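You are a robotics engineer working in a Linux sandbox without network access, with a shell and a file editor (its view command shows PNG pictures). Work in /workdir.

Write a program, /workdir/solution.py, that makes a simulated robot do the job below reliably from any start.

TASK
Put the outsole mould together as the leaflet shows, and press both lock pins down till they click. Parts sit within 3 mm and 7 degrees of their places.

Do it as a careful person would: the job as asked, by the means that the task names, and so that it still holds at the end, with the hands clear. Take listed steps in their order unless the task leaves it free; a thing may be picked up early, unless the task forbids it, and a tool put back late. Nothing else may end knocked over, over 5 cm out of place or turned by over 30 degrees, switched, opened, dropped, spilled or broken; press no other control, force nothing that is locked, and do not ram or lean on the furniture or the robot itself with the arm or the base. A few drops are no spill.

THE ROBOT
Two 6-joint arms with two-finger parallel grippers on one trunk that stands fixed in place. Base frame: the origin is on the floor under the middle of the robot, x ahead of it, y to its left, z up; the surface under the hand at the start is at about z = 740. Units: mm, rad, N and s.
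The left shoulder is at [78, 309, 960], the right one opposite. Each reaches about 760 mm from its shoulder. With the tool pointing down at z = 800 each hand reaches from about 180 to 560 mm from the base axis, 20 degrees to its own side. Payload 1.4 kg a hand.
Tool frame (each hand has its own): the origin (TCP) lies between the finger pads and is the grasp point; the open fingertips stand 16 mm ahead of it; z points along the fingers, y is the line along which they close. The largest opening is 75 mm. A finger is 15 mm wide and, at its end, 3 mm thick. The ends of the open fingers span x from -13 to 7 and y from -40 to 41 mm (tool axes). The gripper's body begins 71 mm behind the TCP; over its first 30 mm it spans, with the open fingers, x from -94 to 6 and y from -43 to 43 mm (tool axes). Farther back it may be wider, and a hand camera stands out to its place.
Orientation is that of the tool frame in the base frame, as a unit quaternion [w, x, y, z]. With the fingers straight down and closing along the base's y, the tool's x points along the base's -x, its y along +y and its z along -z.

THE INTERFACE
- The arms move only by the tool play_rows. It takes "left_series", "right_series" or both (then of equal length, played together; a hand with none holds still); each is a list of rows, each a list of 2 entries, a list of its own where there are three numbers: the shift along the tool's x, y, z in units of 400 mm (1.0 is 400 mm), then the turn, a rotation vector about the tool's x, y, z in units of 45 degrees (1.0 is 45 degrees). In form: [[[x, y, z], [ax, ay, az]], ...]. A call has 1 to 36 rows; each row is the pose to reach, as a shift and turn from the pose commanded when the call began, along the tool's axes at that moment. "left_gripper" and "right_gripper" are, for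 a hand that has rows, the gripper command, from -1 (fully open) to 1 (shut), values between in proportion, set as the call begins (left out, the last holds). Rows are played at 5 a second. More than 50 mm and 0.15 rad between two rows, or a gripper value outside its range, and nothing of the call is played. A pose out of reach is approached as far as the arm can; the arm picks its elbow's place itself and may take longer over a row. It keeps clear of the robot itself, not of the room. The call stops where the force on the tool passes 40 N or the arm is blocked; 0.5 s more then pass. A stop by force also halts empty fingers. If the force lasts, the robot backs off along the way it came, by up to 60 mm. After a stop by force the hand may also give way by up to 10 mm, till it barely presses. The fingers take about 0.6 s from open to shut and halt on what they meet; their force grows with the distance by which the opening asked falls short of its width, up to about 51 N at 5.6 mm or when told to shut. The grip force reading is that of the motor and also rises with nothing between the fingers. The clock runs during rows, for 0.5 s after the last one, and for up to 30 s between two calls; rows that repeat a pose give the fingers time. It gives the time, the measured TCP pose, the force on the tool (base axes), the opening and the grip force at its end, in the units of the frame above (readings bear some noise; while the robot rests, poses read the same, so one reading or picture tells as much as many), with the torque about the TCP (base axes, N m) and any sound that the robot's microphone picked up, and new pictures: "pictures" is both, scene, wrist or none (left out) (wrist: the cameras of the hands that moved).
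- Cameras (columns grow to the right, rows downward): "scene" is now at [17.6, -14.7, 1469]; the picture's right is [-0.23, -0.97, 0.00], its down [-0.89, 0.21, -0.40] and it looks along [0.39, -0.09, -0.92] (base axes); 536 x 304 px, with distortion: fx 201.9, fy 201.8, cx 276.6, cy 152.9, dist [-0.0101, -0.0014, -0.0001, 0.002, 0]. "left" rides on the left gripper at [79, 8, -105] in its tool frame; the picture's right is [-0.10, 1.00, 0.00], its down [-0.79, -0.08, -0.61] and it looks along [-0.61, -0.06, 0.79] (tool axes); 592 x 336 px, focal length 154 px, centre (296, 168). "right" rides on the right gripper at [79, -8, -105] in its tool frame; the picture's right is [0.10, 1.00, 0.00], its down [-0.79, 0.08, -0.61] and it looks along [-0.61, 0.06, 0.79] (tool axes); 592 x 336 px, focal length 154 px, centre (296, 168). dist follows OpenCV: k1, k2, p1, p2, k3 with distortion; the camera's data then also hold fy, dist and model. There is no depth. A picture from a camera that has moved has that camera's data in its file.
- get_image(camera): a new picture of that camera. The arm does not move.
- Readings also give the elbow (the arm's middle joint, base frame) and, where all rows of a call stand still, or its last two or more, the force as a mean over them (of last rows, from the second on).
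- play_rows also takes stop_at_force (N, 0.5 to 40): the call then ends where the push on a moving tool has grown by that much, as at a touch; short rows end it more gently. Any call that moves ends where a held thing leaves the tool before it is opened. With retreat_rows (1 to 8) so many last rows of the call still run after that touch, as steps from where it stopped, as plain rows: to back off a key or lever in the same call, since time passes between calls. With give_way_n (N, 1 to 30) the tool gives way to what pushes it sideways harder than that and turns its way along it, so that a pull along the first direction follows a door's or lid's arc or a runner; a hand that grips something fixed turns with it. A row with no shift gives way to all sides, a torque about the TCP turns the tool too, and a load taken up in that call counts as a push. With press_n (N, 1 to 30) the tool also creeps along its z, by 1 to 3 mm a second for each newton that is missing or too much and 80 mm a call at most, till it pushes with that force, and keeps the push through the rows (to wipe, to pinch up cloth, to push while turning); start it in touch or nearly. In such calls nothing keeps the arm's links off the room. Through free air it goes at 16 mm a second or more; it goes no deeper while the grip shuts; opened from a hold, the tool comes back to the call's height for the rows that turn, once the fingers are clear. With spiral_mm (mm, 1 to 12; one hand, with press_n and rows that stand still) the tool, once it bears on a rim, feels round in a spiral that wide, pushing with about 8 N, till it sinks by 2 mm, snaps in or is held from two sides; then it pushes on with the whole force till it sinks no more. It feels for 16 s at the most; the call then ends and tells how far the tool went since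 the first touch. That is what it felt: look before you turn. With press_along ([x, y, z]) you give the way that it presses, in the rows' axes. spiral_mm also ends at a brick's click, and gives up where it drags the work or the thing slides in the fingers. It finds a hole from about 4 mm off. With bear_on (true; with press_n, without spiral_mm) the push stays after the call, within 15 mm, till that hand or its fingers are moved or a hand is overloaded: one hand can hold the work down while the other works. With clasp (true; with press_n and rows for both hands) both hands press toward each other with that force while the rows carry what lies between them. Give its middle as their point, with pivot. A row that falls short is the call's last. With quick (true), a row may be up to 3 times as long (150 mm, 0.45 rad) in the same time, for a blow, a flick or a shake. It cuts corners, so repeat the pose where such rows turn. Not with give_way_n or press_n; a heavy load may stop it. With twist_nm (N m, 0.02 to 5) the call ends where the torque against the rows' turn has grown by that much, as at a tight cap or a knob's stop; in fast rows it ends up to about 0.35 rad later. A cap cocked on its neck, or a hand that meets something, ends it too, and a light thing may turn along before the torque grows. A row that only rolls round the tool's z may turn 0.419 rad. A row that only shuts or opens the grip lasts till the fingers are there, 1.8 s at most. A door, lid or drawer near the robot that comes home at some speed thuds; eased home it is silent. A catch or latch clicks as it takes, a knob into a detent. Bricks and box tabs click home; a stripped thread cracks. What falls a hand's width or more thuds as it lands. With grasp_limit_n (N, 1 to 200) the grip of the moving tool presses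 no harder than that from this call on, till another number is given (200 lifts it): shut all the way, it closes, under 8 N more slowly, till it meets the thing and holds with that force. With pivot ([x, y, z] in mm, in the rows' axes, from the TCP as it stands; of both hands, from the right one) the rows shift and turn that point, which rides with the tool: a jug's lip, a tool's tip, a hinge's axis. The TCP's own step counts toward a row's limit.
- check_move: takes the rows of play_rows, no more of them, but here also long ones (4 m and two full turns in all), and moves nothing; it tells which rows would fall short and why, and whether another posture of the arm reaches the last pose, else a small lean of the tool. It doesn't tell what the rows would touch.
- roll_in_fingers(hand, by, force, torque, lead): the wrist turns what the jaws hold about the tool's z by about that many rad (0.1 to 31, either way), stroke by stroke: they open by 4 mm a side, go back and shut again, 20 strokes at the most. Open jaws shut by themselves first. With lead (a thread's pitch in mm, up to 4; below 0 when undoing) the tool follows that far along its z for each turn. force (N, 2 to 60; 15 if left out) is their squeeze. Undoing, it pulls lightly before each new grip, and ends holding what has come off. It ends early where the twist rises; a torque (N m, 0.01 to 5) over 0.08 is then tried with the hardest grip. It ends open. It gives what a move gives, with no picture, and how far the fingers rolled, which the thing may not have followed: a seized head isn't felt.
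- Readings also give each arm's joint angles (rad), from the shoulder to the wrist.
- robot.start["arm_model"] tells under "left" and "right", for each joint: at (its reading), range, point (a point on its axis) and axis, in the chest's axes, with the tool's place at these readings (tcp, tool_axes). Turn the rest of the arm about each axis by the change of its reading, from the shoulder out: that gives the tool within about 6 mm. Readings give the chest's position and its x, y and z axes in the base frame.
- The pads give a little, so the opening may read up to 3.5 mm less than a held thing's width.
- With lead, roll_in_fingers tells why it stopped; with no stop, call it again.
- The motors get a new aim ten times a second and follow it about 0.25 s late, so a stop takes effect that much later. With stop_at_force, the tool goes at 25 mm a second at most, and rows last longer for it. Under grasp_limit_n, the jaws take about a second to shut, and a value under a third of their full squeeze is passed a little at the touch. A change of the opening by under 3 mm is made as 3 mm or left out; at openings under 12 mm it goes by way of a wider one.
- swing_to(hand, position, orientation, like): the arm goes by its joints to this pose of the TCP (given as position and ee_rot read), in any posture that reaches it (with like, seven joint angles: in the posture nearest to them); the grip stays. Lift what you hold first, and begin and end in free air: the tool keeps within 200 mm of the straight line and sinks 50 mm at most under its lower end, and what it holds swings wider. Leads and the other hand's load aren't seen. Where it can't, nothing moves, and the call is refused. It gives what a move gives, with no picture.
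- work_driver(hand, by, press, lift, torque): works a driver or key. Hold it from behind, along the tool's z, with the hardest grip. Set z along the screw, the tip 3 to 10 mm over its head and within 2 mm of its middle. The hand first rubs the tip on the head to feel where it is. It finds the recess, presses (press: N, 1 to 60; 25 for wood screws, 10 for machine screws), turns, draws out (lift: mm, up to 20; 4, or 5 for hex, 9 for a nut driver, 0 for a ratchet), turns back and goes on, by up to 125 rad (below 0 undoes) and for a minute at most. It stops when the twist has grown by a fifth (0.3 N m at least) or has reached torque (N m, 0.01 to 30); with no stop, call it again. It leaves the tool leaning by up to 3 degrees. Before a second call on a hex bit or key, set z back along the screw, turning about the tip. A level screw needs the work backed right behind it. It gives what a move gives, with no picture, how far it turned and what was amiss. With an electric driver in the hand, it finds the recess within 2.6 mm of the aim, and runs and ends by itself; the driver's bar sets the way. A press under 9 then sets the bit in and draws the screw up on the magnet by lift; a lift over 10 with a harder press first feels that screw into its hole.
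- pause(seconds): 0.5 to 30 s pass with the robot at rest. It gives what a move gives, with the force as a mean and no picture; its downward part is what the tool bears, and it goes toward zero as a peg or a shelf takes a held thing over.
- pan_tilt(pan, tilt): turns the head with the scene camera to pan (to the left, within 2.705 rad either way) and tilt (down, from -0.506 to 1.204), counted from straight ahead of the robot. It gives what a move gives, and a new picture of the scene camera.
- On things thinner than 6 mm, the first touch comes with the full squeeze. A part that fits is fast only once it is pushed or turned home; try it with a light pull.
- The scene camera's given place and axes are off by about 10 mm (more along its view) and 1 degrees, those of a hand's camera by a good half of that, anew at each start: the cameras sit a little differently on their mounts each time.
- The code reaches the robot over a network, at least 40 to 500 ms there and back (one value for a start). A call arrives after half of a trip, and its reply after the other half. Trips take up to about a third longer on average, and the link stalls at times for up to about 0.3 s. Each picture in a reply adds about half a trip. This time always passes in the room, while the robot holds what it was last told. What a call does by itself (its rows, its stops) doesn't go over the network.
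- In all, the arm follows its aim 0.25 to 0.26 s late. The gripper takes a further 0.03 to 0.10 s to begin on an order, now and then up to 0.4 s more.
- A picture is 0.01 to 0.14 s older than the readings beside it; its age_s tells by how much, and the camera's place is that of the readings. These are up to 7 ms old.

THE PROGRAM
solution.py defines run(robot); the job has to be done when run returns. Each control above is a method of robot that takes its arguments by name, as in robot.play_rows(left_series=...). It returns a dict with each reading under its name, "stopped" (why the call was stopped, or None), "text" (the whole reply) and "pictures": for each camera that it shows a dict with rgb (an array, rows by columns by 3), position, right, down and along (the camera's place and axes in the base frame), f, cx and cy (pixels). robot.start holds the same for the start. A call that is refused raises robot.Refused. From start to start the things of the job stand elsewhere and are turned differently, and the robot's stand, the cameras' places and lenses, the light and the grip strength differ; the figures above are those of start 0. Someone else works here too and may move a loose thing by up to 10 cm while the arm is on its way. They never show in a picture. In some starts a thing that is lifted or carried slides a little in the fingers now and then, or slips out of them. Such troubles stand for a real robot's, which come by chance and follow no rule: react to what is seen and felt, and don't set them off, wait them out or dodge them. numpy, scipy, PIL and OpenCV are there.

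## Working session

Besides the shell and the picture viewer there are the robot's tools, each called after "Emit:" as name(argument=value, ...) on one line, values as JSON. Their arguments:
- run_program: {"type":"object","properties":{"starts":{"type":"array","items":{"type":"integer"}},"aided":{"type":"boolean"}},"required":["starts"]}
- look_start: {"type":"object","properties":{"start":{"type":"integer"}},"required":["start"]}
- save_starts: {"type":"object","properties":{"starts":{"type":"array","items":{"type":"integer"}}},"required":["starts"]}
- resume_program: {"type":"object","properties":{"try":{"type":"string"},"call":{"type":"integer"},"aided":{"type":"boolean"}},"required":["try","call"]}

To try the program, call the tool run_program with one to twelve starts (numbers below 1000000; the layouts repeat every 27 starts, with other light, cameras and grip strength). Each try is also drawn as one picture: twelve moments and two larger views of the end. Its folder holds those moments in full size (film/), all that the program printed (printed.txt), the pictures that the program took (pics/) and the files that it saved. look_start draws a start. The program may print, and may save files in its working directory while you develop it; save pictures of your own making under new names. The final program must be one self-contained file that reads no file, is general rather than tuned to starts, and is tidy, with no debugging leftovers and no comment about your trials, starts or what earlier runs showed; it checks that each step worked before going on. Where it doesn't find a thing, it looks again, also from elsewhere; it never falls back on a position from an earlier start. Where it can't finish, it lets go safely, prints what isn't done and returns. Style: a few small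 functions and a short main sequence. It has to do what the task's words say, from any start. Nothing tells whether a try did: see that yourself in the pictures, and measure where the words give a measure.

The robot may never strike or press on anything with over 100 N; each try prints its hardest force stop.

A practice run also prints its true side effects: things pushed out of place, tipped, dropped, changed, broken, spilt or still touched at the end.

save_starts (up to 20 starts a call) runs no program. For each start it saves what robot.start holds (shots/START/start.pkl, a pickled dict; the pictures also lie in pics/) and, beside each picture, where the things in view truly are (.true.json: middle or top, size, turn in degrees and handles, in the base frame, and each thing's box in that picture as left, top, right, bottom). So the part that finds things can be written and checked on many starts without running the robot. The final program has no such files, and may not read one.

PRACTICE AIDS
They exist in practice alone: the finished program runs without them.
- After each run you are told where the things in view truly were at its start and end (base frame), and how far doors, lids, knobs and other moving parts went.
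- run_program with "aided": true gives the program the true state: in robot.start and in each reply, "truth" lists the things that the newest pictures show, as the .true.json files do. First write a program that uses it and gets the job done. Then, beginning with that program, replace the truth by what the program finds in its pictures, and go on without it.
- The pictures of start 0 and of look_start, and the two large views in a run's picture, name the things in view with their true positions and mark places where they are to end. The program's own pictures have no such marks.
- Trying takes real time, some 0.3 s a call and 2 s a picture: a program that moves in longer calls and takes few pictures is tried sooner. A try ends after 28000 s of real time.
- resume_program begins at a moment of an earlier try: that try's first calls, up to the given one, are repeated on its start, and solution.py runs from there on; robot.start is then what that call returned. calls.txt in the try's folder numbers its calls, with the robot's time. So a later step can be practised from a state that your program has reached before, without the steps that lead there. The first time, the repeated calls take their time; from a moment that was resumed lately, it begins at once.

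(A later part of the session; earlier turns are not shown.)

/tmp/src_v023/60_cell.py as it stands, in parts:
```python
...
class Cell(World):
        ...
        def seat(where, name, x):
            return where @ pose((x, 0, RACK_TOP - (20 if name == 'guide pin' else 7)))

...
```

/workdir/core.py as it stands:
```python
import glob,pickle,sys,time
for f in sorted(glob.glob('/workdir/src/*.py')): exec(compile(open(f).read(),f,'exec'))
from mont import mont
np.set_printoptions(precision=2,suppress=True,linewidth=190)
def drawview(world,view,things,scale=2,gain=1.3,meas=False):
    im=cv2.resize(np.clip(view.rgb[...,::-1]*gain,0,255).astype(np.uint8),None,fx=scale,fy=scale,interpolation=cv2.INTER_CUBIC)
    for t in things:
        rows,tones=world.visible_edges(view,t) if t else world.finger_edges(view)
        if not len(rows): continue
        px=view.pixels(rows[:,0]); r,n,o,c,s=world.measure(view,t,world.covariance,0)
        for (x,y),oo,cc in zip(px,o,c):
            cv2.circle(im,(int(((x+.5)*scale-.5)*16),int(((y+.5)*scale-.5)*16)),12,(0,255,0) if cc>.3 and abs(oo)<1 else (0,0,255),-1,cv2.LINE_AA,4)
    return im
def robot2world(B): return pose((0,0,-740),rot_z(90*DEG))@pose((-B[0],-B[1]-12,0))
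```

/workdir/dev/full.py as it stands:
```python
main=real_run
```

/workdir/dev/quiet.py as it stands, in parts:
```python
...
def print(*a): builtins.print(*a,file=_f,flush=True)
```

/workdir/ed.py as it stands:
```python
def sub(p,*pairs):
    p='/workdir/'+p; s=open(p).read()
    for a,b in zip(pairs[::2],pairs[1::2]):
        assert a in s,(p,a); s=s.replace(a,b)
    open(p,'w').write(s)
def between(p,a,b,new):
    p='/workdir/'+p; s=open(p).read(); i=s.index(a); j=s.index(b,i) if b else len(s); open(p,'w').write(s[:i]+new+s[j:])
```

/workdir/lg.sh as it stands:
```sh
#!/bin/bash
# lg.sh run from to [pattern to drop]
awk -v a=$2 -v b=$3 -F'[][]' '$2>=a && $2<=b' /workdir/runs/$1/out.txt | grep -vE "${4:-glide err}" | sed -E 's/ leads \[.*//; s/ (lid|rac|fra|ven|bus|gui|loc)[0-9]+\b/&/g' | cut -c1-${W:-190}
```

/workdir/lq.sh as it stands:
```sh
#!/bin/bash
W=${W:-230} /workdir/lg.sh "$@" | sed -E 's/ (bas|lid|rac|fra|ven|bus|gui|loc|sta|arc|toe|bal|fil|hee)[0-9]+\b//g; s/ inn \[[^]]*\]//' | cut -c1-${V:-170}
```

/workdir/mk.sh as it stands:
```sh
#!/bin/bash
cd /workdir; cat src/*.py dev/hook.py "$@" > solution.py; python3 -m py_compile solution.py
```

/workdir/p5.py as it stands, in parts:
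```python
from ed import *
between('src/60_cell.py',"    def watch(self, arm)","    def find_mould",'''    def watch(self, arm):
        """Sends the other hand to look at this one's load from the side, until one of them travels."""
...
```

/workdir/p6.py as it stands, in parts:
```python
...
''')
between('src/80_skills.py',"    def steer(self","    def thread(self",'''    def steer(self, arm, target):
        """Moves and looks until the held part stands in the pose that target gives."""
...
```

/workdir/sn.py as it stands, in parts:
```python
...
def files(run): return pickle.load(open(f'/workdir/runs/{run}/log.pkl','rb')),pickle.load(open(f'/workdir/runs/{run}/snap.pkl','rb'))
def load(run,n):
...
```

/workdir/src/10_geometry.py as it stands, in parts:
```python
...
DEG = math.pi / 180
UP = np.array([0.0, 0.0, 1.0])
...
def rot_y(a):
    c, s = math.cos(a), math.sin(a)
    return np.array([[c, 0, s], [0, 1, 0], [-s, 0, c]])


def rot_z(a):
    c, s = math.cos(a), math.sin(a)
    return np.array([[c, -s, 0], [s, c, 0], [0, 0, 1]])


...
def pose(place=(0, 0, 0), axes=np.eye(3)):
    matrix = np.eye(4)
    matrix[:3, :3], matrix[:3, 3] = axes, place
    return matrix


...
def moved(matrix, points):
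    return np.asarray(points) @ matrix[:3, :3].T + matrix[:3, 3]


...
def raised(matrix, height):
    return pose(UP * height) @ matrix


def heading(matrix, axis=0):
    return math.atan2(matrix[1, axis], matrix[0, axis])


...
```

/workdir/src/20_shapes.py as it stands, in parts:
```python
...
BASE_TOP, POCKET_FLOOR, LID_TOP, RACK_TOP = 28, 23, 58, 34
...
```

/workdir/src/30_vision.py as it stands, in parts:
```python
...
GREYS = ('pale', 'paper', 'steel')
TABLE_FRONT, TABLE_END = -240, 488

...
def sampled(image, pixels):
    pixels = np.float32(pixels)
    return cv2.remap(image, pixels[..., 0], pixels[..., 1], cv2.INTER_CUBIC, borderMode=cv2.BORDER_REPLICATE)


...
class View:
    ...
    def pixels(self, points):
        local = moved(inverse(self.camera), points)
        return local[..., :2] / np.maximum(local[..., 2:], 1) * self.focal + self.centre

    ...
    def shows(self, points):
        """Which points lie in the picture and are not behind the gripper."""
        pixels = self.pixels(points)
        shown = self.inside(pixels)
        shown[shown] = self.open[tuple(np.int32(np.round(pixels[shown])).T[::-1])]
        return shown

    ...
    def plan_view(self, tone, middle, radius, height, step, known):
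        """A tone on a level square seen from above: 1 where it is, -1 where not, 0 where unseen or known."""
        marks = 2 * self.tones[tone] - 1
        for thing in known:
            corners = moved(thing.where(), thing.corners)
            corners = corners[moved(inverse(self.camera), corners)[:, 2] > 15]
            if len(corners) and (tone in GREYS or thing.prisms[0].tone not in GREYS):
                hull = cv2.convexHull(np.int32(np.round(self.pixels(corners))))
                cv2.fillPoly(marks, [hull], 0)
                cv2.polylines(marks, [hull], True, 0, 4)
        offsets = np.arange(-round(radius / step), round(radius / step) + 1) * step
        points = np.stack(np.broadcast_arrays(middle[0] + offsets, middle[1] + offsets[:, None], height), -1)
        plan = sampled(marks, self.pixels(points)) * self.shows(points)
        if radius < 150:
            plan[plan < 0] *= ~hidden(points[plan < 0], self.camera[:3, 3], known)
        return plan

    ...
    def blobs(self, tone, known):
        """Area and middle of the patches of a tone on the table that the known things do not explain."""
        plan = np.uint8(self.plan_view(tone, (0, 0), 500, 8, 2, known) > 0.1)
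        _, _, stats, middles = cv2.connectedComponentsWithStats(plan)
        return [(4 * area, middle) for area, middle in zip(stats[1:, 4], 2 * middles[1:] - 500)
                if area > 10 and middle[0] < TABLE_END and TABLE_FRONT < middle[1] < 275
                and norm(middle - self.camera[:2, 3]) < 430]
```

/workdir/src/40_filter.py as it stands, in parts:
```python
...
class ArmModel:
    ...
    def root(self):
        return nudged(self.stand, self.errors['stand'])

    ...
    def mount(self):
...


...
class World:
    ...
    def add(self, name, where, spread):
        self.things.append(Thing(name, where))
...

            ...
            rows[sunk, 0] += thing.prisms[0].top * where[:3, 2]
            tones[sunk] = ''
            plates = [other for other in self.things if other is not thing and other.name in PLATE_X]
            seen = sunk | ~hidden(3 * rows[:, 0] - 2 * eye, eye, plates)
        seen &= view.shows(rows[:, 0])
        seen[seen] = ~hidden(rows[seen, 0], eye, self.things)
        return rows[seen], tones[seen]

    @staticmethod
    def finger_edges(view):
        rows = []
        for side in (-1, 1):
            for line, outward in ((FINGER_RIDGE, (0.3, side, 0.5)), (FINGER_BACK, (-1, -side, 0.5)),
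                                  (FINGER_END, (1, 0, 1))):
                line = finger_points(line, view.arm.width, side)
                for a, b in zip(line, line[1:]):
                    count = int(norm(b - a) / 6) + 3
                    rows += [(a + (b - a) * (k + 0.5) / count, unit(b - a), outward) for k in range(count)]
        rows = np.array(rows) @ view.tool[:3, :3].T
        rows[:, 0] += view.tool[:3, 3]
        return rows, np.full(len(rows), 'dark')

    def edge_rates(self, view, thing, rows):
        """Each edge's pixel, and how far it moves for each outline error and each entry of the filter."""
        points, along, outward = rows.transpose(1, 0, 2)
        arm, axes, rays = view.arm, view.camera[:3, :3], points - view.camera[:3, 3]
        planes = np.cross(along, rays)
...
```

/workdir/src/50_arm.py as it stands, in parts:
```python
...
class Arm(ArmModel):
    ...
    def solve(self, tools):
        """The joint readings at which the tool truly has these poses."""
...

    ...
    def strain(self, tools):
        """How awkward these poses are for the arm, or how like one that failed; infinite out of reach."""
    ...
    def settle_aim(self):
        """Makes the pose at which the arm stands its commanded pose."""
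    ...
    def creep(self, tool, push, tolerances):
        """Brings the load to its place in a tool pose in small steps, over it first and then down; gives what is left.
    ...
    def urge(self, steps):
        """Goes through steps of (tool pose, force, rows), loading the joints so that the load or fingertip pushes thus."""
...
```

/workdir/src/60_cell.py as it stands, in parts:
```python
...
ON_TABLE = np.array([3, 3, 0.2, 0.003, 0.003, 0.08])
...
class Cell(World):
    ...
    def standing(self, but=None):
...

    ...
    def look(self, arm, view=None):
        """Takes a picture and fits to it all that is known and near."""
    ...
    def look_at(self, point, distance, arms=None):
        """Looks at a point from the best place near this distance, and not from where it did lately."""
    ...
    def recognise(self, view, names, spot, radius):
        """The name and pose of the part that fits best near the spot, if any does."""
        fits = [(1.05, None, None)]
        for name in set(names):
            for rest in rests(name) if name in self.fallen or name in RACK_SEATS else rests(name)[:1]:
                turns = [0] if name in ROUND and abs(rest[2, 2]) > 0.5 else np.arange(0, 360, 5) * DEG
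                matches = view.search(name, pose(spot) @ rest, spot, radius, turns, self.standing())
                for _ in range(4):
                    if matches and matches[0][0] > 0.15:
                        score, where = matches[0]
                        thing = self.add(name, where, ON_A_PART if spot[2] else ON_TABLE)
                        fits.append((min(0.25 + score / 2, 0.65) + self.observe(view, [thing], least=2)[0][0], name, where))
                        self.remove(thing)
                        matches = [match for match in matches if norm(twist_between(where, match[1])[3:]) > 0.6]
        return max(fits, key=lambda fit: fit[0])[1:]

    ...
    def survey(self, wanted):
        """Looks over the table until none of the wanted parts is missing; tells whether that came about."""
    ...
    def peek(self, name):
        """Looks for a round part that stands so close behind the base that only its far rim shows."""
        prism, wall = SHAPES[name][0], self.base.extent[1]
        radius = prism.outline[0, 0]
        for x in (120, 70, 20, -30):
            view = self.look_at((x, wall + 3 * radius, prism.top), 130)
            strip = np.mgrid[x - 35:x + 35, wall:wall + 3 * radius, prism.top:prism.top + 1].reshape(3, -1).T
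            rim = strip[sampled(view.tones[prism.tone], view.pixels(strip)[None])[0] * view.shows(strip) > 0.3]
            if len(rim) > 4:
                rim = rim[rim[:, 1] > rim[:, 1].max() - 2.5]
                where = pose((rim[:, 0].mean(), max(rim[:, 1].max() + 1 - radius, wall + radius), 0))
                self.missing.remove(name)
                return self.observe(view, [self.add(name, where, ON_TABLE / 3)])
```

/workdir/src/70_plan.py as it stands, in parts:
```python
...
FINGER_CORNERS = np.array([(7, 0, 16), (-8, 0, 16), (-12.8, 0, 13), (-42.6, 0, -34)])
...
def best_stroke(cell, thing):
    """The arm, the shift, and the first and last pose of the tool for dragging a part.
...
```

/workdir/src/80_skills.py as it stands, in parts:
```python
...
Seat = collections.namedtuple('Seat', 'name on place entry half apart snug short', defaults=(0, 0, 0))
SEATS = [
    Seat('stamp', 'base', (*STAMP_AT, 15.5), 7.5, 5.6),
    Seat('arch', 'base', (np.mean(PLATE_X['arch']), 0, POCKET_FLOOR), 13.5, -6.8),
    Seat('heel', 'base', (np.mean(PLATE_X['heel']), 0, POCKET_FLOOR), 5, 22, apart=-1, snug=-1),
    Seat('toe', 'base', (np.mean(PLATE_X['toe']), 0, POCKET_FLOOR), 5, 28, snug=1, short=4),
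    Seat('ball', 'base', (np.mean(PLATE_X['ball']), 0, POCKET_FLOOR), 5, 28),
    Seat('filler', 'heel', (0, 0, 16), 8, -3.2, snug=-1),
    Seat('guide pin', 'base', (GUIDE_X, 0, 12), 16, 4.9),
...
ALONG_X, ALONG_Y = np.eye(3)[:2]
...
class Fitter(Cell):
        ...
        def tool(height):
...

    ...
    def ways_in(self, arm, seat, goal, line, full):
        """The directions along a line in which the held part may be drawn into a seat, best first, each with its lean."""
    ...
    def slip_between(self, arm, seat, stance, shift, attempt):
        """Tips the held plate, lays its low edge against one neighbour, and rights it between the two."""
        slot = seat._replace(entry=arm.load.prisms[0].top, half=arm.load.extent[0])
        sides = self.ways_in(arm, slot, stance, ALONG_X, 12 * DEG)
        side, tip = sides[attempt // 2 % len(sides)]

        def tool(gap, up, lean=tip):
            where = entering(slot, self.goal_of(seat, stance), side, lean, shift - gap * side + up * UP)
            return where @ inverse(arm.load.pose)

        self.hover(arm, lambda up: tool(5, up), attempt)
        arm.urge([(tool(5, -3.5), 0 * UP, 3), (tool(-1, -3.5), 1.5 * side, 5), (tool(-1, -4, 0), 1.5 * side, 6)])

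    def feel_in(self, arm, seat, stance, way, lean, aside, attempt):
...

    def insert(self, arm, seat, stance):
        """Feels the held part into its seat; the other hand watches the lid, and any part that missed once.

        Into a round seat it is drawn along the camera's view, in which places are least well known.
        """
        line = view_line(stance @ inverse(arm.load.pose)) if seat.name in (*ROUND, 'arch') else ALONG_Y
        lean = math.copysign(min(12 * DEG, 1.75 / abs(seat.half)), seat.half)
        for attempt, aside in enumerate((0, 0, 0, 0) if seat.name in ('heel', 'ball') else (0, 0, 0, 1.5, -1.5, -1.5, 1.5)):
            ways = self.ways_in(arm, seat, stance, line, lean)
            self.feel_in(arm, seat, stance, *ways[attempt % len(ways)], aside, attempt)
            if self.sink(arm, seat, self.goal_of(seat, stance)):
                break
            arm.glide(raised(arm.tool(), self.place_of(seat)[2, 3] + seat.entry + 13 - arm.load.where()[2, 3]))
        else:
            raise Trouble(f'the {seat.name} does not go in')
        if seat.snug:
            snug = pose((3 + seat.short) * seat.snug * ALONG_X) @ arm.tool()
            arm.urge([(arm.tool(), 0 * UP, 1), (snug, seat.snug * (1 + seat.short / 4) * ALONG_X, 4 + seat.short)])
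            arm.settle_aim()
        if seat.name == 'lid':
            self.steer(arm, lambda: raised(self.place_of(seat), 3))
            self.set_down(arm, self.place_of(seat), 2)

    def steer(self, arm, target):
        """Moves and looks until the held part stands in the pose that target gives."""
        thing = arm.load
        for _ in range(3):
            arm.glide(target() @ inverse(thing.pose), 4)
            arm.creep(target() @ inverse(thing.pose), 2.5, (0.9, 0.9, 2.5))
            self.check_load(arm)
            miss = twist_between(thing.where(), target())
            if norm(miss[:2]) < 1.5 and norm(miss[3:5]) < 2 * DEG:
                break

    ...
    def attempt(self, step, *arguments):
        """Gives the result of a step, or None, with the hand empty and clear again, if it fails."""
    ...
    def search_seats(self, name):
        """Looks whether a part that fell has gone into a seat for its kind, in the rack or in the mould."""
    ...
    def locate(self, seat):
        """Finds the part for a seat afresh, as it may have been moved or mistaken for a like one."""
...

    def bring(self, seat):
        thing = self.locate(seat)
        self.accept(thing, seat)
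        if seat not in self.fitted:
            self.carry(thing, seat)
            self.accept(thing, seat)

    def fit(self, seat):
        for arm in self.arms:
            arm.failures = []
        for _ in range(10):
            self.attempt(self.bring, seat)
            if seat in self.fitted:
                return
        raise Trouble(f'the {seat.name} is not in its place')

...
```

```bash
cd /workdir && cat > e.py <<'EOF'
from ed import *
p='src/60_cell.py'
sub(p,"view = self.look_at((x, wall + 3 * radius, prism.top), 130)","view = self.look_at((x, wall + 10, prism.top), 130)")
p='src/30_vision.py'
sub(p,"""        marks = 2 * self.tones[tone] - 1
""","""        unknown = np.ones_like(self.tones[tone])
""","cv2.fillPoly(marks, [hull], 0)","cv2.fillPoly(unknown, [hull], 0)","cv2.polylines(marks, [hull], True, 0, 4)","cv2.polylines(unknown, [hull], True, 0, 4)",
"""        plan = sampled(marks, self.pixels(points)) * self.shows(points)
""","""        pixels = self.pixels(points)
        plan = (2 * sampled(self.tones[tone], pixels) - 1) * (sampled(unknown, pixels) > 0.5) * self.shows(points)
""",
"TABLE_FRONT, TABLE_END = -240, 488","TABLE_FRONT, TABLE_BACK, TABLE_END = -240, 340, 488",
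"TABLE_FRONT < middle[1] < 275","TABLE_FRONT - 25 < middle[1] < TABLE_BACK")
p='src/80_skills.py'
sub(p,"POCKET_FLOOR), 5, 28),\n    Seat('filler'","POCKET_FLOOR), 5, 28, apart=1),\n    Seat('filler'",
"""        sides = self.ways_in(arm, slot, stance, ALONG_X, 12 * DEG)
""","""        sides = sorted(self.ways_in(arm, slot, stance, ALONG_X, 12 * DEG), key=lambda option: option[0][0])
""",
"""        arm.urge([(tool(5, -3.5), 0 * UP, 3), (tool(-1, -3.5), 1.5 * side, 5), (tool(-1, -4, 0), 1.5 * side, 6)])
""","""        arm.creep(tool(5, -4), 1.5, (2, 3, 0.8))
        arm.urge([(tool(-1, -4), 1.5 * side, 5), (tool(-1, -4, 0), 1.5 * side, 6)])
""",
"""        if seat.snug:
            snug = pose((3 + seat.short) * seat.snug * ALONG_X) @ arm.tool()
            arm.urge([(arm.tool(), 0 * UP, 1), (snug, seat.snug * (1 + seat.short / 4) * ALONG_X, 4 + seat.short)])
            arm.settle_aim()
""","""        if seat.snug:
            self.push_snug(arm, seat)
""",
"""    def insert(self, arm, seat, stance):
""","""    @staticmethod
    def push_snug(arm, seat):
        \"\"\"Slides the held part to the end of its seat, with the fingertips raised over the pocket's rim.\"\"\"
        lift = np.clip(BASE_TOP + 2.5 - moved(arm.tool(), FINGER_CORNERS)[:, 2].min(), 0, 2.5)
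        arm.creep(raised(arm.tool(), lift), 1.5, (4, 4, 0.8))
        snug = pose((3 + seat.short) * seat.snug * ALONG_X) @ arm.tool()
        arm.urge([(arm.tool(), 0 * UP, 1), (snug, seat.snug * (1 + seat.short / 4) * ALONG_X, 4 + seat.short)])
        arm.settle_aim()

    def insert(self, arm, seat, stance):
""",
"""        for _ in range(3):
            if seat.name in self.fallen:
                self.search_seats(seat.name)
            self.survey(wanted)
""","""        for _ in range(4):
            if seat.name in self.fallen:
                self.attempt(self.search_seats, seat.name)
            self.survey(wanted)
            if 'stamp' in self.missing:
                self.attempt(self.peek, 'stamp')
""",
"""    def bring(self, seat):
        thing = self.locate(seat)
""","""    def bring(self, thing, seat):
""",
"self.attempt(self.bring, seat)","self.attempt(self.bring, self.locate(seat), seat)")
EOF
python3 e.py && ./lq.sh 073_start17 20 110 | head -60; python3 tl.py 073_start17 0 120 "lock" | grep loc | head -5
```

```text
[24] look l [-299. -81. 176.] q3 -0.2 | 
[24]  recognise [-211. -45. 0.] lid@-90:0.96 frame@-90:0.41 frame@90:0.35 -> lid [-210.6 -38.8 0. ] yaw -90.0 up [0. 0.] true err [-1.1 -0.8 0. ] yaw 268 tilt 0
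[24]  recognise [-325. 9. 0.] stocked rack@90:0.80 stocked rack@-90:0.38 -> stocked rack [-324.8 -50.7 0. ] yaw 90.0 up [0. 0.] 
[26] look l [-31. -141. 191.] q3 -0.4 | 
[26]  recognise [-14. -114. 0.] frame@170:1.00 frame@-10:0.59 -> frame [-15.6 -118.3 0. ] yaw 170.0 up [0. 0.] true err [-0.9 -0. 0. ] yaw 169 tilt 0
[29] look r [150. -64. 61.] q3 -0.1 | 
[29]  recognise [262. -115. 0.] heel@-25:0.87 heel@-165:0.45 heel@75:0.41 -> heel [260. -117.6 0. ] yaw -25.0 up [0. 0.] true err [-0.2 -0.5 0. ] yaw -24 tilt 0
[29]  recognise [163. -94. 0.] filler@-0:0.96 -> filler [163.4 -94.3 0. ] yaw 0.0 up [0. 0.] true err [-0.9 -0.3 0. ] yaw 96 tilt 0
[31] look r [337. 20. 66.] q3 -0.3 | 
[31]  recognise [331. -1. 0.] ball@-85:0.86 ball@95:0.40 heel@-85:0.40 -> ball [330.1 -2.5 0. ] yaw -85.0 up [0. 0.] true err [-1.4 0.5 0. ] yaw -87 tilt 0
[31]  recognise [356. 86. 0.] toe@-0:1.00 toe@35:0.69 ball@-175:0.55 -> toe [357.3 85.8 0. ] yaw 0.0 up [0. 0.] true err [-2. 0.9 0. ] yaw 8 tilt 0
[33] look r [95. 150. 71.] q3 -0.5 | 
[35] look r [8. 133. 67.] q3 -0.3 | 
[39] look l [-24. 104. 86.] q3 -0.3 | 
[42] look r [283. 83. 69.] q3 -0.1 | 
[44] look r [278. 84. 69.] q3 -0.4 | 
[46] look r [94. 139. 68.] q3 -0.2 | 
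[49] look l [-401. -172. 174.] q3 0.3 | 
[51] look l [-375. 43. 166.] q3 -0.4 | 
[53] look l [-220. 29. 153.] q3 -0.0 | 
[55] look l [-102. -172. 174.] q3 -0.1 | 
[58] look r [221. -142. 173.] q3 0.2 | 
[60] look r [344. -154. 52.] q3 0.2 | 
[60]  recognise [337. -188. 0.] arch@-70:0.85 heel@-70:0.64 ball@-70:0.58 -> arch [329. -192. 0.] yaw -70.0 up [0. 0.] true err [-1. 0.5 0. ] yaw -70 tilt 0
[62] look r [425. -89. 59.] q3 -0.1 | 
[62]  recognise [410. -116. 0.] stamp@-0:0.94 -> stamp [409.6 -116.8 0. ] yaw 0.0 up [0. 0.] true err [0.3 0.2 0.5] yaw 35 tilt 0
[64] look r [372. -79. 172.] q3 -0.0 | 
[66] look r [188. 53. 135.] q3 -0.3 | 
[68] look r [149. 46. 149.] q3 -0.5 | 
[70] look r [4. 25. 151.] q3 -0.4 | 
[70] ===== 0 stamp t 218.2
[72] look r [405. -125. 69.] q3 1.0 | 
[72]  recognise [411. -111. 0.] stamp@-0:0.97 -> stamp [409.2 -116.6 0. ] yaw 0.0 up [0. 0.] true err [-0.1 0.4 0.5] yaw 35 tilt 0
[72] == plan stamp [409. -116.8 -0. ] yaw -0.1 up [0. -0.] true err [-0.3 0.2 0.5] yaw 35 tilt 0 | r c3.5 w11 p20/20 y60/120 o23 tilt0.00 -> stamp [-10. 1. 16.] 0.1s
[74] look r [408. -122. 62.] q3 0.6 | 
[76] look r [407. -122. 45.] q3 0.6 | 
[79] look r [406. -122. 26.] q3 0.6 | 
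[82]  grip 0 moved [0.1 -0.1 -0. ] w 10.6 T [406.3 -121.9 26.1]
[83] look r [406. -122. 26.] q3 0.6 | stamp [408.8 -117.3 -0. ] up [0. 0.] yaw 58.9 err [-0.5 -0.3 -0.5]
[85] look r [407. -120. 57.] q3 0.6 | stamp [409.7 -115.3 31.2] up [-0.2 -0.4] yaw 58.9 err [-0.6 -0.4 -0.3]
[85] == feel stamp [0.5 -0.9] 12 0 goal [-10.3 1.1 15.5]
[87] look r [-11. -0. 79.] q3 -0.0 | stamp [-16.5 9. 54.8] up [6.3 -10.7] yaw 120.2 err [-0.7 0. 0. ]
[90] look r [-9. -3. 61.] q3 -0.0 | stamp [-14.6 6.3 36.7] up [5.8 -10. ] yaw 120.1 err [-0.8 0.4 -0. ]
[94] look r [-8. -0. 51.] q3 -0.0 | stamp [-13.7 8.7 27.2] up [6. -10.3] yaw 119.9 err [-0.9 -0.2 -0.5]
[95]  urge lag [-0.8 1.2 -4.7] [0.2 0.3 0.3] F [-1.4 2.8 0.2] stamp [-9.6 -0.4 17.5] up [6.3 -10.4] yaw 120.2 err [0.2 -1.3 -2.2] 
[96]  urge lag [0.6 -1.3 -3.6] [-0.3 -0.3 0. ] F [-2.4 3.1 5.3] stamp [-9.5 -0.4 14.4] up [-0.3 0.3] yaw 120.0 err [0.1 -1.3 -2.1] 
[98] look r [-7. -4. 42.] q3 -0.3 | stamp [-10. 0.5 15.8] up [-0.2 0.2] yaw 120.0 err [-0.3 -0.5 -0.7]
[98] == sunk True [0.3 -0.6 0.3] true err [-0.3 -0.5 -0.7] yaw 95 tilt 0
[99]  grip 18.6 moved [0. 0. 0.] w 18.8 T [-7.4 -4. 41.8]
[102] look r [-8. -4. 71.] q3 -0.4 | 
[106] look l [-1. 13. 79.] q3 -0.1 | 
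[106] == seated True stamp [-9.9 0.8 15.6] yaw 120.8 up [-0.3 -1.9] true err [-0.2 -0.5 0. ] yaw 95 tilt 0
[106] ===== done stamp [-10.3 1.1 15.5] yaw 0.0 up [0. -0.] true err [-0.6 0.1 0. ] yaw 95 tilt 0
[106] ===== 1 arch t 288.4
[109] look r [336. -192. 69.] q3 1.0 | 
[109]  recognise [332. -191. 0.] arch@-70:0.87 heel@-70:0.62 heel@110:0.59 -> arch [329.6 -191.9 0. ] yaw -70.0 up [0. 0.] true err [-0.4 0.6 0. ] yaw -70 tilt 0
[109] == plan arch [329.6 -191.9 -0. ] yaw -69.9 up [0. -0.] true err [-0.5 0.6 -0. ] yaw -70 tilt 0 | r c5.0 w37 p20/20 y20/90 o49 tilt0.00 -> arch [-11. -0. 23.] 0.2s
0 play_ r 26 F(1,2,1)   loc(-178,-225,10)y185t90
1 play_ l 17 F(-0,3,1)   loc(-178,-225,10)y185t90
2 play_ r 13 F(-4,5,2)   loc(-178,-225,10)y185t90
3 play_ r 1 F(-4,6,2)   loc(-291,286,10)y138t90 loc(-178,-225,10)y185t90
4 play_ r 13 F(0,0,2)   loc(-291,286,10)y138t90 loc(-178,-225,10)y185t90
```

```bash
cd /workdir && cat > t_bl.py <<'EOF'
from sn import *
run=sys.argv[1]; hi=int(sys.argv[2]); tones=sys.argv[3].split(',')
S=files(run)[1]
for n in [k for k in sorted(S) if 22<k<hi]:
    c,a,v=load(run,n); c.look(a,v)
    print(n,np.round(v.camera[:3,3]),' | '.join(t+' '+' '.join(f'{ar}@{m[0]:.0f},{m[1]:.0f}' for ar,m in v.blobs(t,c.standing())) for t in tones))
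print([(t.name,np.round(t.pose[:3,3]),round(heading(t.pose)/DEG)) for t in c.things if t.name=='leaflet'])
EOF
python3 t_bl.py 073_start17 71 red,yellow; python3 t_bl.py 073_start10 66 red,yellow
```

```text
24 [-318. -158.  273.] red  | yellow 652@-326,-95
26 [-107. -199.  272.] red  | yellow 
29 [ 184. -135.  167.] red  | yellow 
31 [332. -75. 157.] red  | yellow 
33 [142.  30. 102.] red  | yellow 
35 [73. 18. 77.] red  | yellow 
39 [-96.   1.  87.] red  | yellow 
42 [290. -38. 123.] red  | yellow 
44 [380.  20. 123.] red  | yellow 
46 [84.  8. 76.] red  | yellow 
49 [-393. -251.  271.] red 368@-175,-247 | yellow 156@-182,-258
51 [-377.  -65.  229.] red 400@-302,278 | yellow 
53 [-259.  -82.  197.] red 500@-305,278 | yellow 
55 [-163. -223.  271.] red  | yellow 
58 [ 244. -218.  280.] red 452@-181,-247 | yellow 192@411,-116
60 [ 339. -213.  170.] red  | yellow 468@357,-262 376@410,-260
62 [ 403. -164.  166.] red  | yellow 144@410,-116
64 [ 355. -173.  263.] red  | yellow 
66 [ 88. -28. 167.] red  | yellow 
68 [269.  28. 203.] red  | yellow 
70 [112. -28. 205.] red  | yellow 
[('leaflet', array([ 14., 170.,   0.]), 4)]
24 [-302. -206.  260.] red 344@-405,-124 248@-397,17 | yellow 904@-329,-86
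26 [-401. -174.  164.] red 360@-403,-124 476@-393,21 | yellow 
28 [-391.  -83.  139.] red 468@-394,19 | yellow 
30 [ -94. -257.  249.] red  | yellow 788@35,-265
33 [ 206. -163.  164.] red  | yellow 
35 [ 300. -208.  168.] red  | yellow 96@380,-250
38 [-384. -250.  278.] red  | yellow 
40 [-314. -121.  170.] red  | yellow 
42 [-242. -255.  147.] red  | yellow 
44 [-358. -105.  202.] red  | yellow 
46 [-347.   -3.  114.] red  | yellow 
48 [-140.  -12.   73.] red  | yellow 
50 [-77. -21.  73.] red  | yellow 
52 [-446.   16.  117.] red  | yellow 
54 [-244.  -92.  202.] red  | yellow 
56 [-152. -235.  276.] red  | yellow 400@2,-258
58 [-360.  -76.  172.] red  | yellow 
60 [-112.  -13.   74.] red  | yellow 
63 [286. -29. 101.] red  | yellow 
65 [ 50. -38.  86.] red  | yellow 
[('leaflet', array([-138.,  156.,    0.]), -12)]
```

```bash
cd /workdir && cat > e.py <<'EOF'
from ed import *
p='src/30_vision.py'
sub(p,"""        \"\"\"Area and middle of the patches of a tone on the table that the known things do not explain.\"\"\"
""","""        \"\"\"Area and middle of the patches of a tone on the table that the known things do not explain.

        A lock pin's red head may hang over the table's front edge.
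        \"\"\"
        front = TABLE_FRONT - 25 * (tone == 'red')
""","TABLE_FRONT - 25 < middle[1] < TABLE_BACK","front < middle[1] < TABLE_BACK")
EOF
python3 e.py; cat > t_far.py <<'EOF'
from sn import *
run='073_start17'
S=files(run)[1]
for n in (49,51,53):
    c,a,v=load(run,n); c.look(a,v); c.missing=['lock pin']*2
    for ar,m in v.blobs('red',c.standing()):
        print(n,m,c.recognise(v,['lock pin'],np.r_[m,0],16))
print([a.root()[:3,3] for a in c.arms])
n=max(S); c,a,v=load(run,n)
def tr(arm,tool,w): e=(tool@arm.mount())[:3,3]; raise StopIteration((arm.name,np.round(e),round(float(arm.strain(tool)),1)))
c.travel=tr
for pt in [(-303,278,12),(-178,-247,12)]:
    try: c.look_at(pt,160)
    except StopIteration as e: print(pt,e)
    except Trouble as e: print(pt,e)
st,L=files(run)[0]
print([t for t in (L[3][2]['truth']['things'] if isinstance(L[3][2]['truth'],dict) else L[3][2]['truth']) if 'lock' in t['name'] or 'bush' in t['name']])
EOF
python3 t_far.py
```

```text
49 [-174.67 -246.59] ('lock pin', array([[   0.  ,    1.  ,    0.09, -180.25],
       [  -0.  ,    0.09,   -1.  , -194.29],
       [  -1.  ,    0.  ,    0.  ,   10.07],
       [   0.  ,    0.  ,    0.  ,    1.  ]]))
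51 [-302.48  277.72] (None, None)
53 [-304.93  277.95] ('lock pin', array([[  -0.  ,    0.5 ,   -0.87, -260.46],
       [  -0.  ,   -0.87,   -0.5 ,  306.2 ],
       [  -1.  ,    0.  ,    0.  ,   10.07],
       [   0.  ,    0.  ,    0.  ,    1.  ]]))
[array([ 258.44, -435.34,  220.48]), array([-336.62, -435.19,  220.97])]
(-303, 278, 12) ('left', array([-324.,   45.,  109.]), 0.4)
(-178, -247, 12) ('left', array([-199., -256.,  164.]), 0.6)
[{'name': 'pouring bush', 'centre': [393.0, 285.0, 779.0], 'size': [24.0, 24.0, 26.0], 'yaw': -90.0, 'tilt': 0, 'foot_top_z': [767.0, 792.0]}, {'name': 'lock pin', 'centre': [783.0, 251.0, 750.0], 'size': [20.0, 20.0, 60.0], 'yaw': 48.0, 'tilt': 90, 'foot_top_z': [738.0, 762.0]}, {'name': 'lock pin', 'centre': [272.0, 138.0, 750.0], 'size': [20.0, 20.0, 60.0], 'yaw': 95.0, 'tilt': 90, 'foot_top_z': [738.0, 763.0]}]
```

```bash
cd /workdir && cat > t_far.py <<'EOF'
from sn import *
run='073_start17'
S=files(run)[1]
n=max(S); c,a,v=load(run,n)
ax=np.array([-0.67,-0.743,0]); R=rot_z(math.atan2(ax[1],ax[0]))@rot_y(90*DEG)
t=c.add('lock pin',pose(np.array([-291,286,10])-30*ax,R),ON_TABLE)
for k in range(4):
    h=c.plan(t,SEATS[13])
    if h: print('hold',h.arm.name,h.cost,h.goal[:3,3]); break
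    try: arm,shift,T0,T1=best_stroke(c,t)
    except Trouble as e: print(e); break
    print(arm.name,shift,T0[:3,3],T1[:3,3],arm.strain(T0),arm.solve(T0))
    t.pose=pose(0.7*shift)@t.pose
EOF
time python3 t_far.py
```

```text
left [-10.42 -59.09   0.  ] [-290.54  288.03   21.17] [-300.96  228.94   21.17] 7.658904094342186 [-0.04  1.48 -0.83 -0.11 -0.34  1.73]
hold left 24.039402 [ 192.5  -205.     10.07]
real	0m16.554s
user	0m16.394s
sys	0m0.310s
```

```bash
cd /workdir && ./mk.sh dev/full.py && free -m
```

```text
               total        used        free      shared  buff/cache   available
Mem:            3984         392        2401          13        1449        3591
Swap:              0           0           0
```

Emit:
run_program(starts=[10,17,14,15], aided=true)

```text
start 10: the program ran to its end; ended at 743 s after 212 calls; force stops 0; side effects: none; picture: runs/074_start10/film.png
truly, at the start (base frame, mm): heel tread plate middle [353.0, -285.0, 752.0], turned 29.0 degrees; arch tread plate middle [406.0, -369.0, 747.0], turned 10.0 degrees; ball tread plate middle [480.0, -274.0, 747.0], turned -133.0 degrees; toe tread plate middle [655.0, -260.0, 747.0], turned -22.0 degrees; heel filler middle [427.0, -182.0, 745.0], turned 112.0 degrees; mould frame middle [412.0, -15.0, 751.0], turned 120.0 degrees; mould lid middle [461.0, 223.0, 755.0], turned -21.0 degrees; guide pin middle [617.0, 335.0, 782.0], turned -90.0 degrees; air vent middle [403.0, 335.0, 776.0], turned -90.0 degrees; guide pin middle [577.0, 335.0, 782.0], turned -90.0 degrees; air vent middle [369.0, 335.0, 776.0], turned -90.0 degrees; pouring bush middle [443.0, 335.0, 779.0], turned -90.0 degrees; lock pin middle [583.0, 403.0, 750.0], turned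 -93.0 degrees; lock pin middle [442.0, 410.0, 750.0], turned -100.0 degrees; yellow sandal middle [427.0, 595.0, 760.0], turned -5.0 degrees; shoe box lid flap middle [502.0, 680.0, 741.0], turned to 0.0 degrees (shut 90.0, open 0.0)
truly, at the end (base frame, mm): heel tread plate middle [353.0, -285.0, 752.0], turned 29.0 degrees; arch tread plate middle [406.0, -369.0, 747.0], turned 10.0 degrees; ball tread plate middle [480.0, -274.0, 747.0], turned -133.0 degrees; toe tread plate middle [655.0, -260.0, 747.0], turned -22.0 degrees; heel filler middle [427.0, -182.0, 745.0], turned 112.0 degrees; mould frame middle [412.0, -15.0, 751.0], turned 120.0 degrees; mould lid middle [461.0, 223.0, 755.0], turned -21.0 degrees; pouring bush middle [443.0, 335.0, 779.0], turned -90.0 degrees; lock pin middle [583.0, 403.0, 750.0], turned -93.0 degrees; lock pin middle [442.0, 410.0, 750.0], turned -100.0 degrees; yellow sandal middle [427.0, 595.0, 760.0], turned -5.0 degrees; shoe box lid flap middle [502.0, 680.0, 741.0], turned to 0.0 degrees (shut 90.0, open 0.0); buckle pack middle [577.0, 595.0, 751.0], turned -82.0 degrees; shoe box right lid wing middle [381.0, 773.0, 741.0], turned to 0.0 degrees (shut 90.0, open 0.0)
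truly, parts that move: shoe box lid flap turns from 90 (shut) to 0 (open) degrees: 0 at the start, 0 to 0 on the way, 0 at the end; shoe box right lid wing turns from 90 (shut) to 0 (open) degrees: 0 at the start, 0 to 0 on the way, 0 at the end; shoe box lid turns from 90 (shut) to 0 (open) degrees: 0 at the start, 0 to 0 on the way, 0 at the end; shoe box left lid wing turns from 90 (shut) to 0 (open) degrees: 0 at the start, 0 to 0 on the way, 0 at the end
Not finished, as the stamp is not to be found. Not in place: stamp, arch, heel, toe, ball, filler, guide pin, guide pin, frame, lid, bush, vent, vent, lock pin, lock pin. Lock pins not pressed home: 2.

start 17: the program ran to its end; ended at 1942 s after 954 calls; force stops 0; side effects: none; picture: runs/074_start17/film.png
truly, at the start (base frame, mm): heel tread plate middle [380.0, -300.0, 752.0], turned -114.0 degrees; arch tread plate middle [305.0, -371.0, 747.0], turned -160.0 degrees; ball tread plate middle [494.0, -371.0, 747.0], turned -177.0 degrees; toe tread plate middle [581.0, -399.0, 747.0], turned -82.0 degrees; size stamp middle [380.0, -449.0, 750.0], turned -55.0 degrees; heel filler middle [403.0, -204.0, 745.0], turned 6.0 degrees; mould frame middle [379.0, -25.0, 751.0], turned 79.0 degrees; mould lid middle [459.0, 170.0, 755.0], turned 178.0 degrees; guide pin middle [567.0, 285.0, 782.0], turned -90.0 degrees; air vent middle [353.0, 285.0, 776.0], turned -90.0 degrees; guide pin middle [527.0, 285.0, 782.0], turned -90.0 degrees; air vent middle [319.0, 285.0, 776.0], turned -90.0 degrees; pouring bush middle [393.0, 285.0, 779.0], turned -90.0 degrees; lock pin middle [272.0, 138.0, 750.0], turned 95.0 degrees
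truly, at the end (base frame, mm): mould frame middle [496.0, -40.0, 779.0], turned -90.0 degrees; mould lid middle [496.0, -41.0, 805.0], turned -90.0 degrees; guide pin middle [497.0, 54.0, 780.0], turned -124.0 degrees; air vent middle [497.0, -98.0, 800.0], turned -135.0 degrees; guide pin middle [497.0, -134.0, 780.0], turned -146.0 degrees; air vent middle [496.0, 25.0, 800.0], turned -120.0 degrees; pouring bush middle [497.0, -5.0, 803.0], turned -150.0 degrees; lock pin middle [497.0, 79.0, 786.0], turned 137.0 degrees; lock pin middle [497.0, -159.0, 786.0], turned 168.0 degrees; yellow sandal middle [377.0, 545.0, 760.0], turned -5.0 degrees; shoe box lid flap middle [452.0, 630.0, 741.0], turned to 0.0 degrees (shut 90.0, open 0.0); buckle pack middle [527.0, 545.0, 751.0], turned -82.0 degrees; shoe box right lid wing middle [331.0, 723.0, 741.0], turned to 0.0 degrees (shut 90.0, open 0.0); shoe box lid middle [452.0, 726.0, 741.0], turned to 0.0 degrees (shut 90.0, open 0.0)
truly, parts that move: shoe box lid flap turns from 90 (shut) to 0 (open) degrees: 0 at the start, 0 to 0 on the way, 0 at the end; shoe box right lid wing turns from 90 (shut) to 0 (open) degrees: 0 at the start, 0 to 0 on the way, 0 at the end; shoe box lid turns from 90 (shut) to 0 (open) degrees: 0 at the start, 0 to 0 on the way, 0 at the end; shoe box left lid wing turns from 90 (shut) to 0 (open) degrees: 0 at the start, 0 to 0 on the way, 0 at the end; shoe box back wall turns from 90 (shut) to 0 (open) degrees: -0 at the start, -0 to -0 on the way, -0 at the end

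start 14: the program ran to its end; ended at 2823 s after 1245 calls; force stops 0; side effects: none; picture: runs/074_start14/film.png
truly, at the start (base frame, mm): heel tread plate middle [378.0, -275.0, 752.0], turned 41.0 degrees; arch tread plate middle [460.0, -121.0, 747.0], turned -156.0 degrees; ball tread plate middle [527.0, -187.0, 747.0], turned -165.0 degrees; toe tread plate middle [617.0, -355.0, 747.0], turned -85.0 degrees; size stamp middle [470.0, -232.0, 750.0], turned -168.0 degrees; heel filler middle [662.0, 129.0, 745.0], turned 74.0 degrees; mould frame middle [424.0, 82.0, 751.0], turned -100.0 degrees; mould lid middle [526.0, 306.0, 755.0], turned 3.0 degrees; guide pin middle [617.0, 385.0, 782.0], turned -90.0 degrees; air vent middle [403.0, 385.0, 776.0], turned -90.0 degrees; guide pin middle [577.0, 385.0, 782.0], turned -90.0 degrees; air vent middle [369.0, 385.0, 776.0], turned -90.0 degrees; pouring bush middle [443.0, 385.0, 779.0], turned -90.0 degrees; lock pin middle [733.0, 386.0, 750.0], turned -66.0 degrees; lock pin middle [446.0, 439.0, 750.0], turned -51.0 degrees; yellow sandal middle [427.0, 645.0, 760.0], turned -5.0 degrees
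truly, at the end (base frame, mm): mould frame middle [546.0, 60.0, 779.0], turned -90.0 degrees; mould lid middle [546.0, 60.0, 805.0], turned -90.0 degrees; guide pin middle [547.0, 154.0, 780.0], turned -123.0 degrees; air vent middle [547.0, 126.0, 800.0], turned -174.0 degrees; guide pin middle [547.0, -34.0, 780.0], turned -124.0 degrees; air vent middle [732.0, 131.0, 747.0], turned -9.0 degrees; pouring bush middle [547.0, 96.0, 803.0], turned -166.0 degrees; lock pin middle [547.0, -59.0, 786.0], turned -163.0 degrees; lock pin middle [547.0, 179.0, 786.0], turned 147.0 degrees; yellow sandal middle [427.0, 645.0, 760.0], turned -5.0 degrees; buckle pack middle [577.0, 645.0, 751.0], turned -82.0 degrees
truly, parts that move: shoe box lid flap turns from 90 (shut) to 0 (open) degrees: 0 at the start, 0 to 0 on the way, 0 at the end; shoe box right lid wing turns from 90 (shut) to 0 (open) degrees: 0 at the start, 0 to 0 on the way, 0 at the end; shoe box left lid wing turns from 90 (shut) to 0 (open) degrees: 0 at the start, 0 to 0 on the way, 0 at the end
Not finished, as the vent is not to be found. Not in place: vent. Lock pins not pressed home: 0.

start 15: the program ran to its end; ended at 2178 s after 950 calls; force stops 0; side effects: none; picture: runs/074_start15/film.png
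truly, at the start (base frame, mm): heel tread plate middle [706.0, -281.0, 752.0], turned 34.0 degrees; arch tread plate middle [645.0, -56.0, 747.0], turned -45.0 degrees; ball tread plate middle [622.0, -270.0, 747.0], turned -89.0 degrees; toe tread plate middle [520.0, -233.0, 747.0], turned -44.0 degrees; size stamp middle [445.0, -219.0, 750.0], turned 175.0 degrees; heel filler middle [446.0, -136.0, 745.0], turned 139.0 degrees; mould frame middle [368.0, -118.0, 751.0], turned 91.0 degrees; mould lid middle [488.0, 141.0, 755.0], turned 22.0 degrees; guide pin middle [617.0, 285.0, 782.0], turned -90.0 degrees; air vent middle [403.0, 285.0, 776.0], turned -90.0 degrees; guide pin middle [577.0, 285.0, 782.0], turned -90.0 degrees; air vent middle [369.0, 285.0, 776.0], turned -90.0 degrees; pouring bush middle [443.0, 285.0, 779.0], turned -90.0 degrees; lock pin middle [550.0, 328.0, 750.0], turned 118.0 degrees; lock pin middle [350.0, 337.0, 750.0], turned 70.0 degrees; yellow sandal middle [427.0, 545.0, 760.0], turned -5.0 degrees
truly, at the end (base frame, mm): mould frame middle [547.0, -40.0, 779.0], turned -90.0 degrees; mould lid middle [546.0, -40.0, 805.0], turned -90.0 degrees; guide pin middle [547.0, 54.0, 780.0], turned -123.0 degrees; air vent middle [547.0, -99.0, 800.0], turned -134.0 degrees; guide pin middle [547.0, -134.0, 780.0], turned -102.0 degrees; air vent middle [546.0, 26.0, 800.0], turned -151.0 degrees; pouring bush middle [546.0, -4.0, 803.0], turned -135.0 degrees; lock pin middle [547.0, -159.0, 786.0], turned -153.0 degrees; lock pin middle [547.0, 79.0, 786.0], turned -122.0 degrees; yellow sandal middle [427.0, 545.0, 760.0], turned -5.0 degrees; shoe box right lid wing middle [381.0, 723.0, 741.0], turned to 0.0 degrees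 (shut 90.0, open 0.0); shoe box lid flap middle [502.0, 630.0, 741.0], turned to 0.0 degrees (shut 90.0, open 0.0); buckle pack middle [577.0, 545.0, 751.0], turned -82.0 degrees; shoe box lid middle [502.0, 726.0, 741.0], turned to 0.0 degrees (shut 90.0, open 0.0)
truly, parts that move: shoe box right lid wing turns from 90 (shut) to 0 (open) degrees: 0 at the start, 0 to 0 on the way, 0 at the end; shoe box lid flap turns from 90 (shut) to 0 (open) degrees: 0 at the start, 0 to 0 on the way, 0 at the end; shoe box lid turns from 90 (shut) to 0 (open) degrees: 0 at the start, 0 to 0 on the way, 0 at the end
```

```bash
cd /workdir && python3 an.py 074_start10 074_start14 074_start15 074_start17 2>&1 | cut -c1-260 | head -120
```

```text
## 074_start10

58:0 stamp <208 the stamp is not to be found>
## 074_start14

51:0 stamp rc7w11p40/40 ok | 85:1 arch lc6w37p35/35 ok | 119:2 heel rc13w43p0/0>T lc8w43p30/30 ok | 187:3 toe rc7w32p35/35 STOP@203 <204 the right arm fell short: stopped in row 5 (right ha> rc9w32p45/45 <213 the toe is not where it was> rc12w32p45/45 ok | 262
## 074_start15

39:0 stamp rc4w11p30/30 ok | 73:1 arch rc11w37p40/40 slid@94 slid@106 ok | 112:2 heel rc23w43p50/50>T lc11w44p40/40 <155 the heel is not between the fingers> lc14w43p40/40 ok | 195:3 toe rc6w32p20/20 slid@222 ok | 231:4 ball rc14w34p30/30>T rc8w58p30/30 ok | 3
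## 074_start17

61:0 stamp rc4w11p20/20 ok | 96:1 arch rc5w37p20/20 ok | 131:2 heel rc8w43p25/25 ok | 172:3 toe rc5w32p25/25 ok | 207:4 ball rc6w59p15/15 x@242 x@263 ok | 288:5 filler rc4w24p25/25 ok | 327:6 guide pin lc6w10p40/40 slid@341 ok | 359:7 guide pin lc3w10p20/20 ok
```

```bash
cd /workdir && ./lq.sh 074_start10 60 220 | cut -c1-200 | head -90
```

```text
[60] look l [-296. -110. 171.] q3 0.0 | 
[62] look l [-345. -184. 165.] q3 0.5 | 
[64] look l [-337. 29. 153.] q3 -0.3 | 
[66] look l [-174. 32. 152.] q3 -0.4 | 
[69] look r [-54. -204. 164.] q3 -0.3 | 
[73] look l [145. -183. 147.] q3 -0.3 | 
[75] look l [240. -137. 131.] q3 -0.4 | 
[79] look r [251. 34. 153.] q3 -0.5 | 
[82] look l [-65. -15. 219.] q3 -0.6 | 
[84] look l [-64. -14. 155.] q3 -0.4 | 
[87] look r [130. 58. 84.] q3 -0.4 | 
[89] look r [78. 61. 88.] q3 -0.4 | 
[92] look l [-36. 31. 117.] q3 -0.4 | 
[94] look l [-38. 56. 84.] q3 -0.4 | 
[96] look l [-297. -109. 169.] q3 0.0 | 
[98] look l [-399. -172. 173.] q3 0.0 | 
[100] look l [-371. 18. 154.] q3 -0.2 | 
[102] look l [-212. 27. 149.] q3 -0.2 | 
[104] look l [-102. -171. 173.] q3 -0.2 | 
[107] look r [222. -143. 173.] q3 -0.2 | 
[109] look r [373. -78. 170.] q3 -0.3 | 
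[111] look r [287. 28. 152.] q3 -0.3 | 
[113] look r [192. 40. 115.] q3 -0.6 | 
[116] look l [-176. 42. 130.] q3 -0.7 | 
[119] look r [135. 25. 136.] q3 -0.6 | 
[121] look r [86. 54. 67.] q3 -0.2 | 
[125] look l [36. 46. 86.] q3 -0.4 | 
[128] look r [132. 61. 87.] q3 -0.4 | 
[130] look r [75. 58. 84.] q3 -0.4 | 
[133] look l [-35. 32. 117.] q3 -0.4 | 
[135] look l [-36. 54. 85.] q3 -0.4 | 
[137] look l [-296. -106. 172.] q3 0.0 | 
[139] look l [-401. -171. 175.] q3 0.0 | 
[141] look l [-372. 14. 152.] q3 -0.2 | 
[143] look l [-213. 29. 152.] q3 -0.2 | 
[145] look l [-101. -172. 174.] q3 -0.2 | 
[148] look r [220. -143. 176.] q3 -0.2 | 
[150] look r [377. -80. 167.] q3 -0.3 | 
[152] look r [287. 27. 154.] q3 -0.3 | 
[154] look r [191. 42. 118.] q3 -0.7 | 
[157] look l [-176. 45. 129.] q3 -0.7 | 
[160] look r [131. 59. 84.] q3 -0.4 | 
[162] look r [76. 56. 84.] q3 -0.4 | 
[165] look l [-33. 32. 117.] q3 -0.4 | 
[167] look l [-38. 56. 83.] q3 -0.4 | 
[169] look l [-298. -111. 170.] q3 0.0 | 
[171] look l [-395. -178. 171.] q3 0.1 | 
[173] look l [-370. 16. 154.] q3 -0.2 | 
[175] look l [-213. 31. 153.] q3 -0.3 | 
[177] look l [-101. -171. 172.] q3 -0.2 | 
[180] look r [222. -143. 175.] q3 -0.2 | 
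[182] look r [374. -80. 169.] q3 -0.3 | 
[184] look r [288. 25. 153.] q3 -0.3 | 
[186] look r [192. 43. 115.] q3 -0.7 | 
[189] look l [-176. 42. 127.] q3 -0.7 | 
[192] look r [139. 23. 137.] q3 -0.5 | 
[194] look r [86. 53. 66.] q3 -0.2 | 
[198] look l [37. 45. 82.] q3 -0.4 | 
[201] look r [131. 60. 84.] q3 -0.4 | 
[203] look r [75. 59. 86.] q3 -0.4 | 
[206] look l [-34. 34. 117.] q3 -0.4 | 
[208] look l [-37. 57. 83.] q3 -0.4 | 
[208] TROUBLE the stamp is not to be found
[208] == recover 74.9
```

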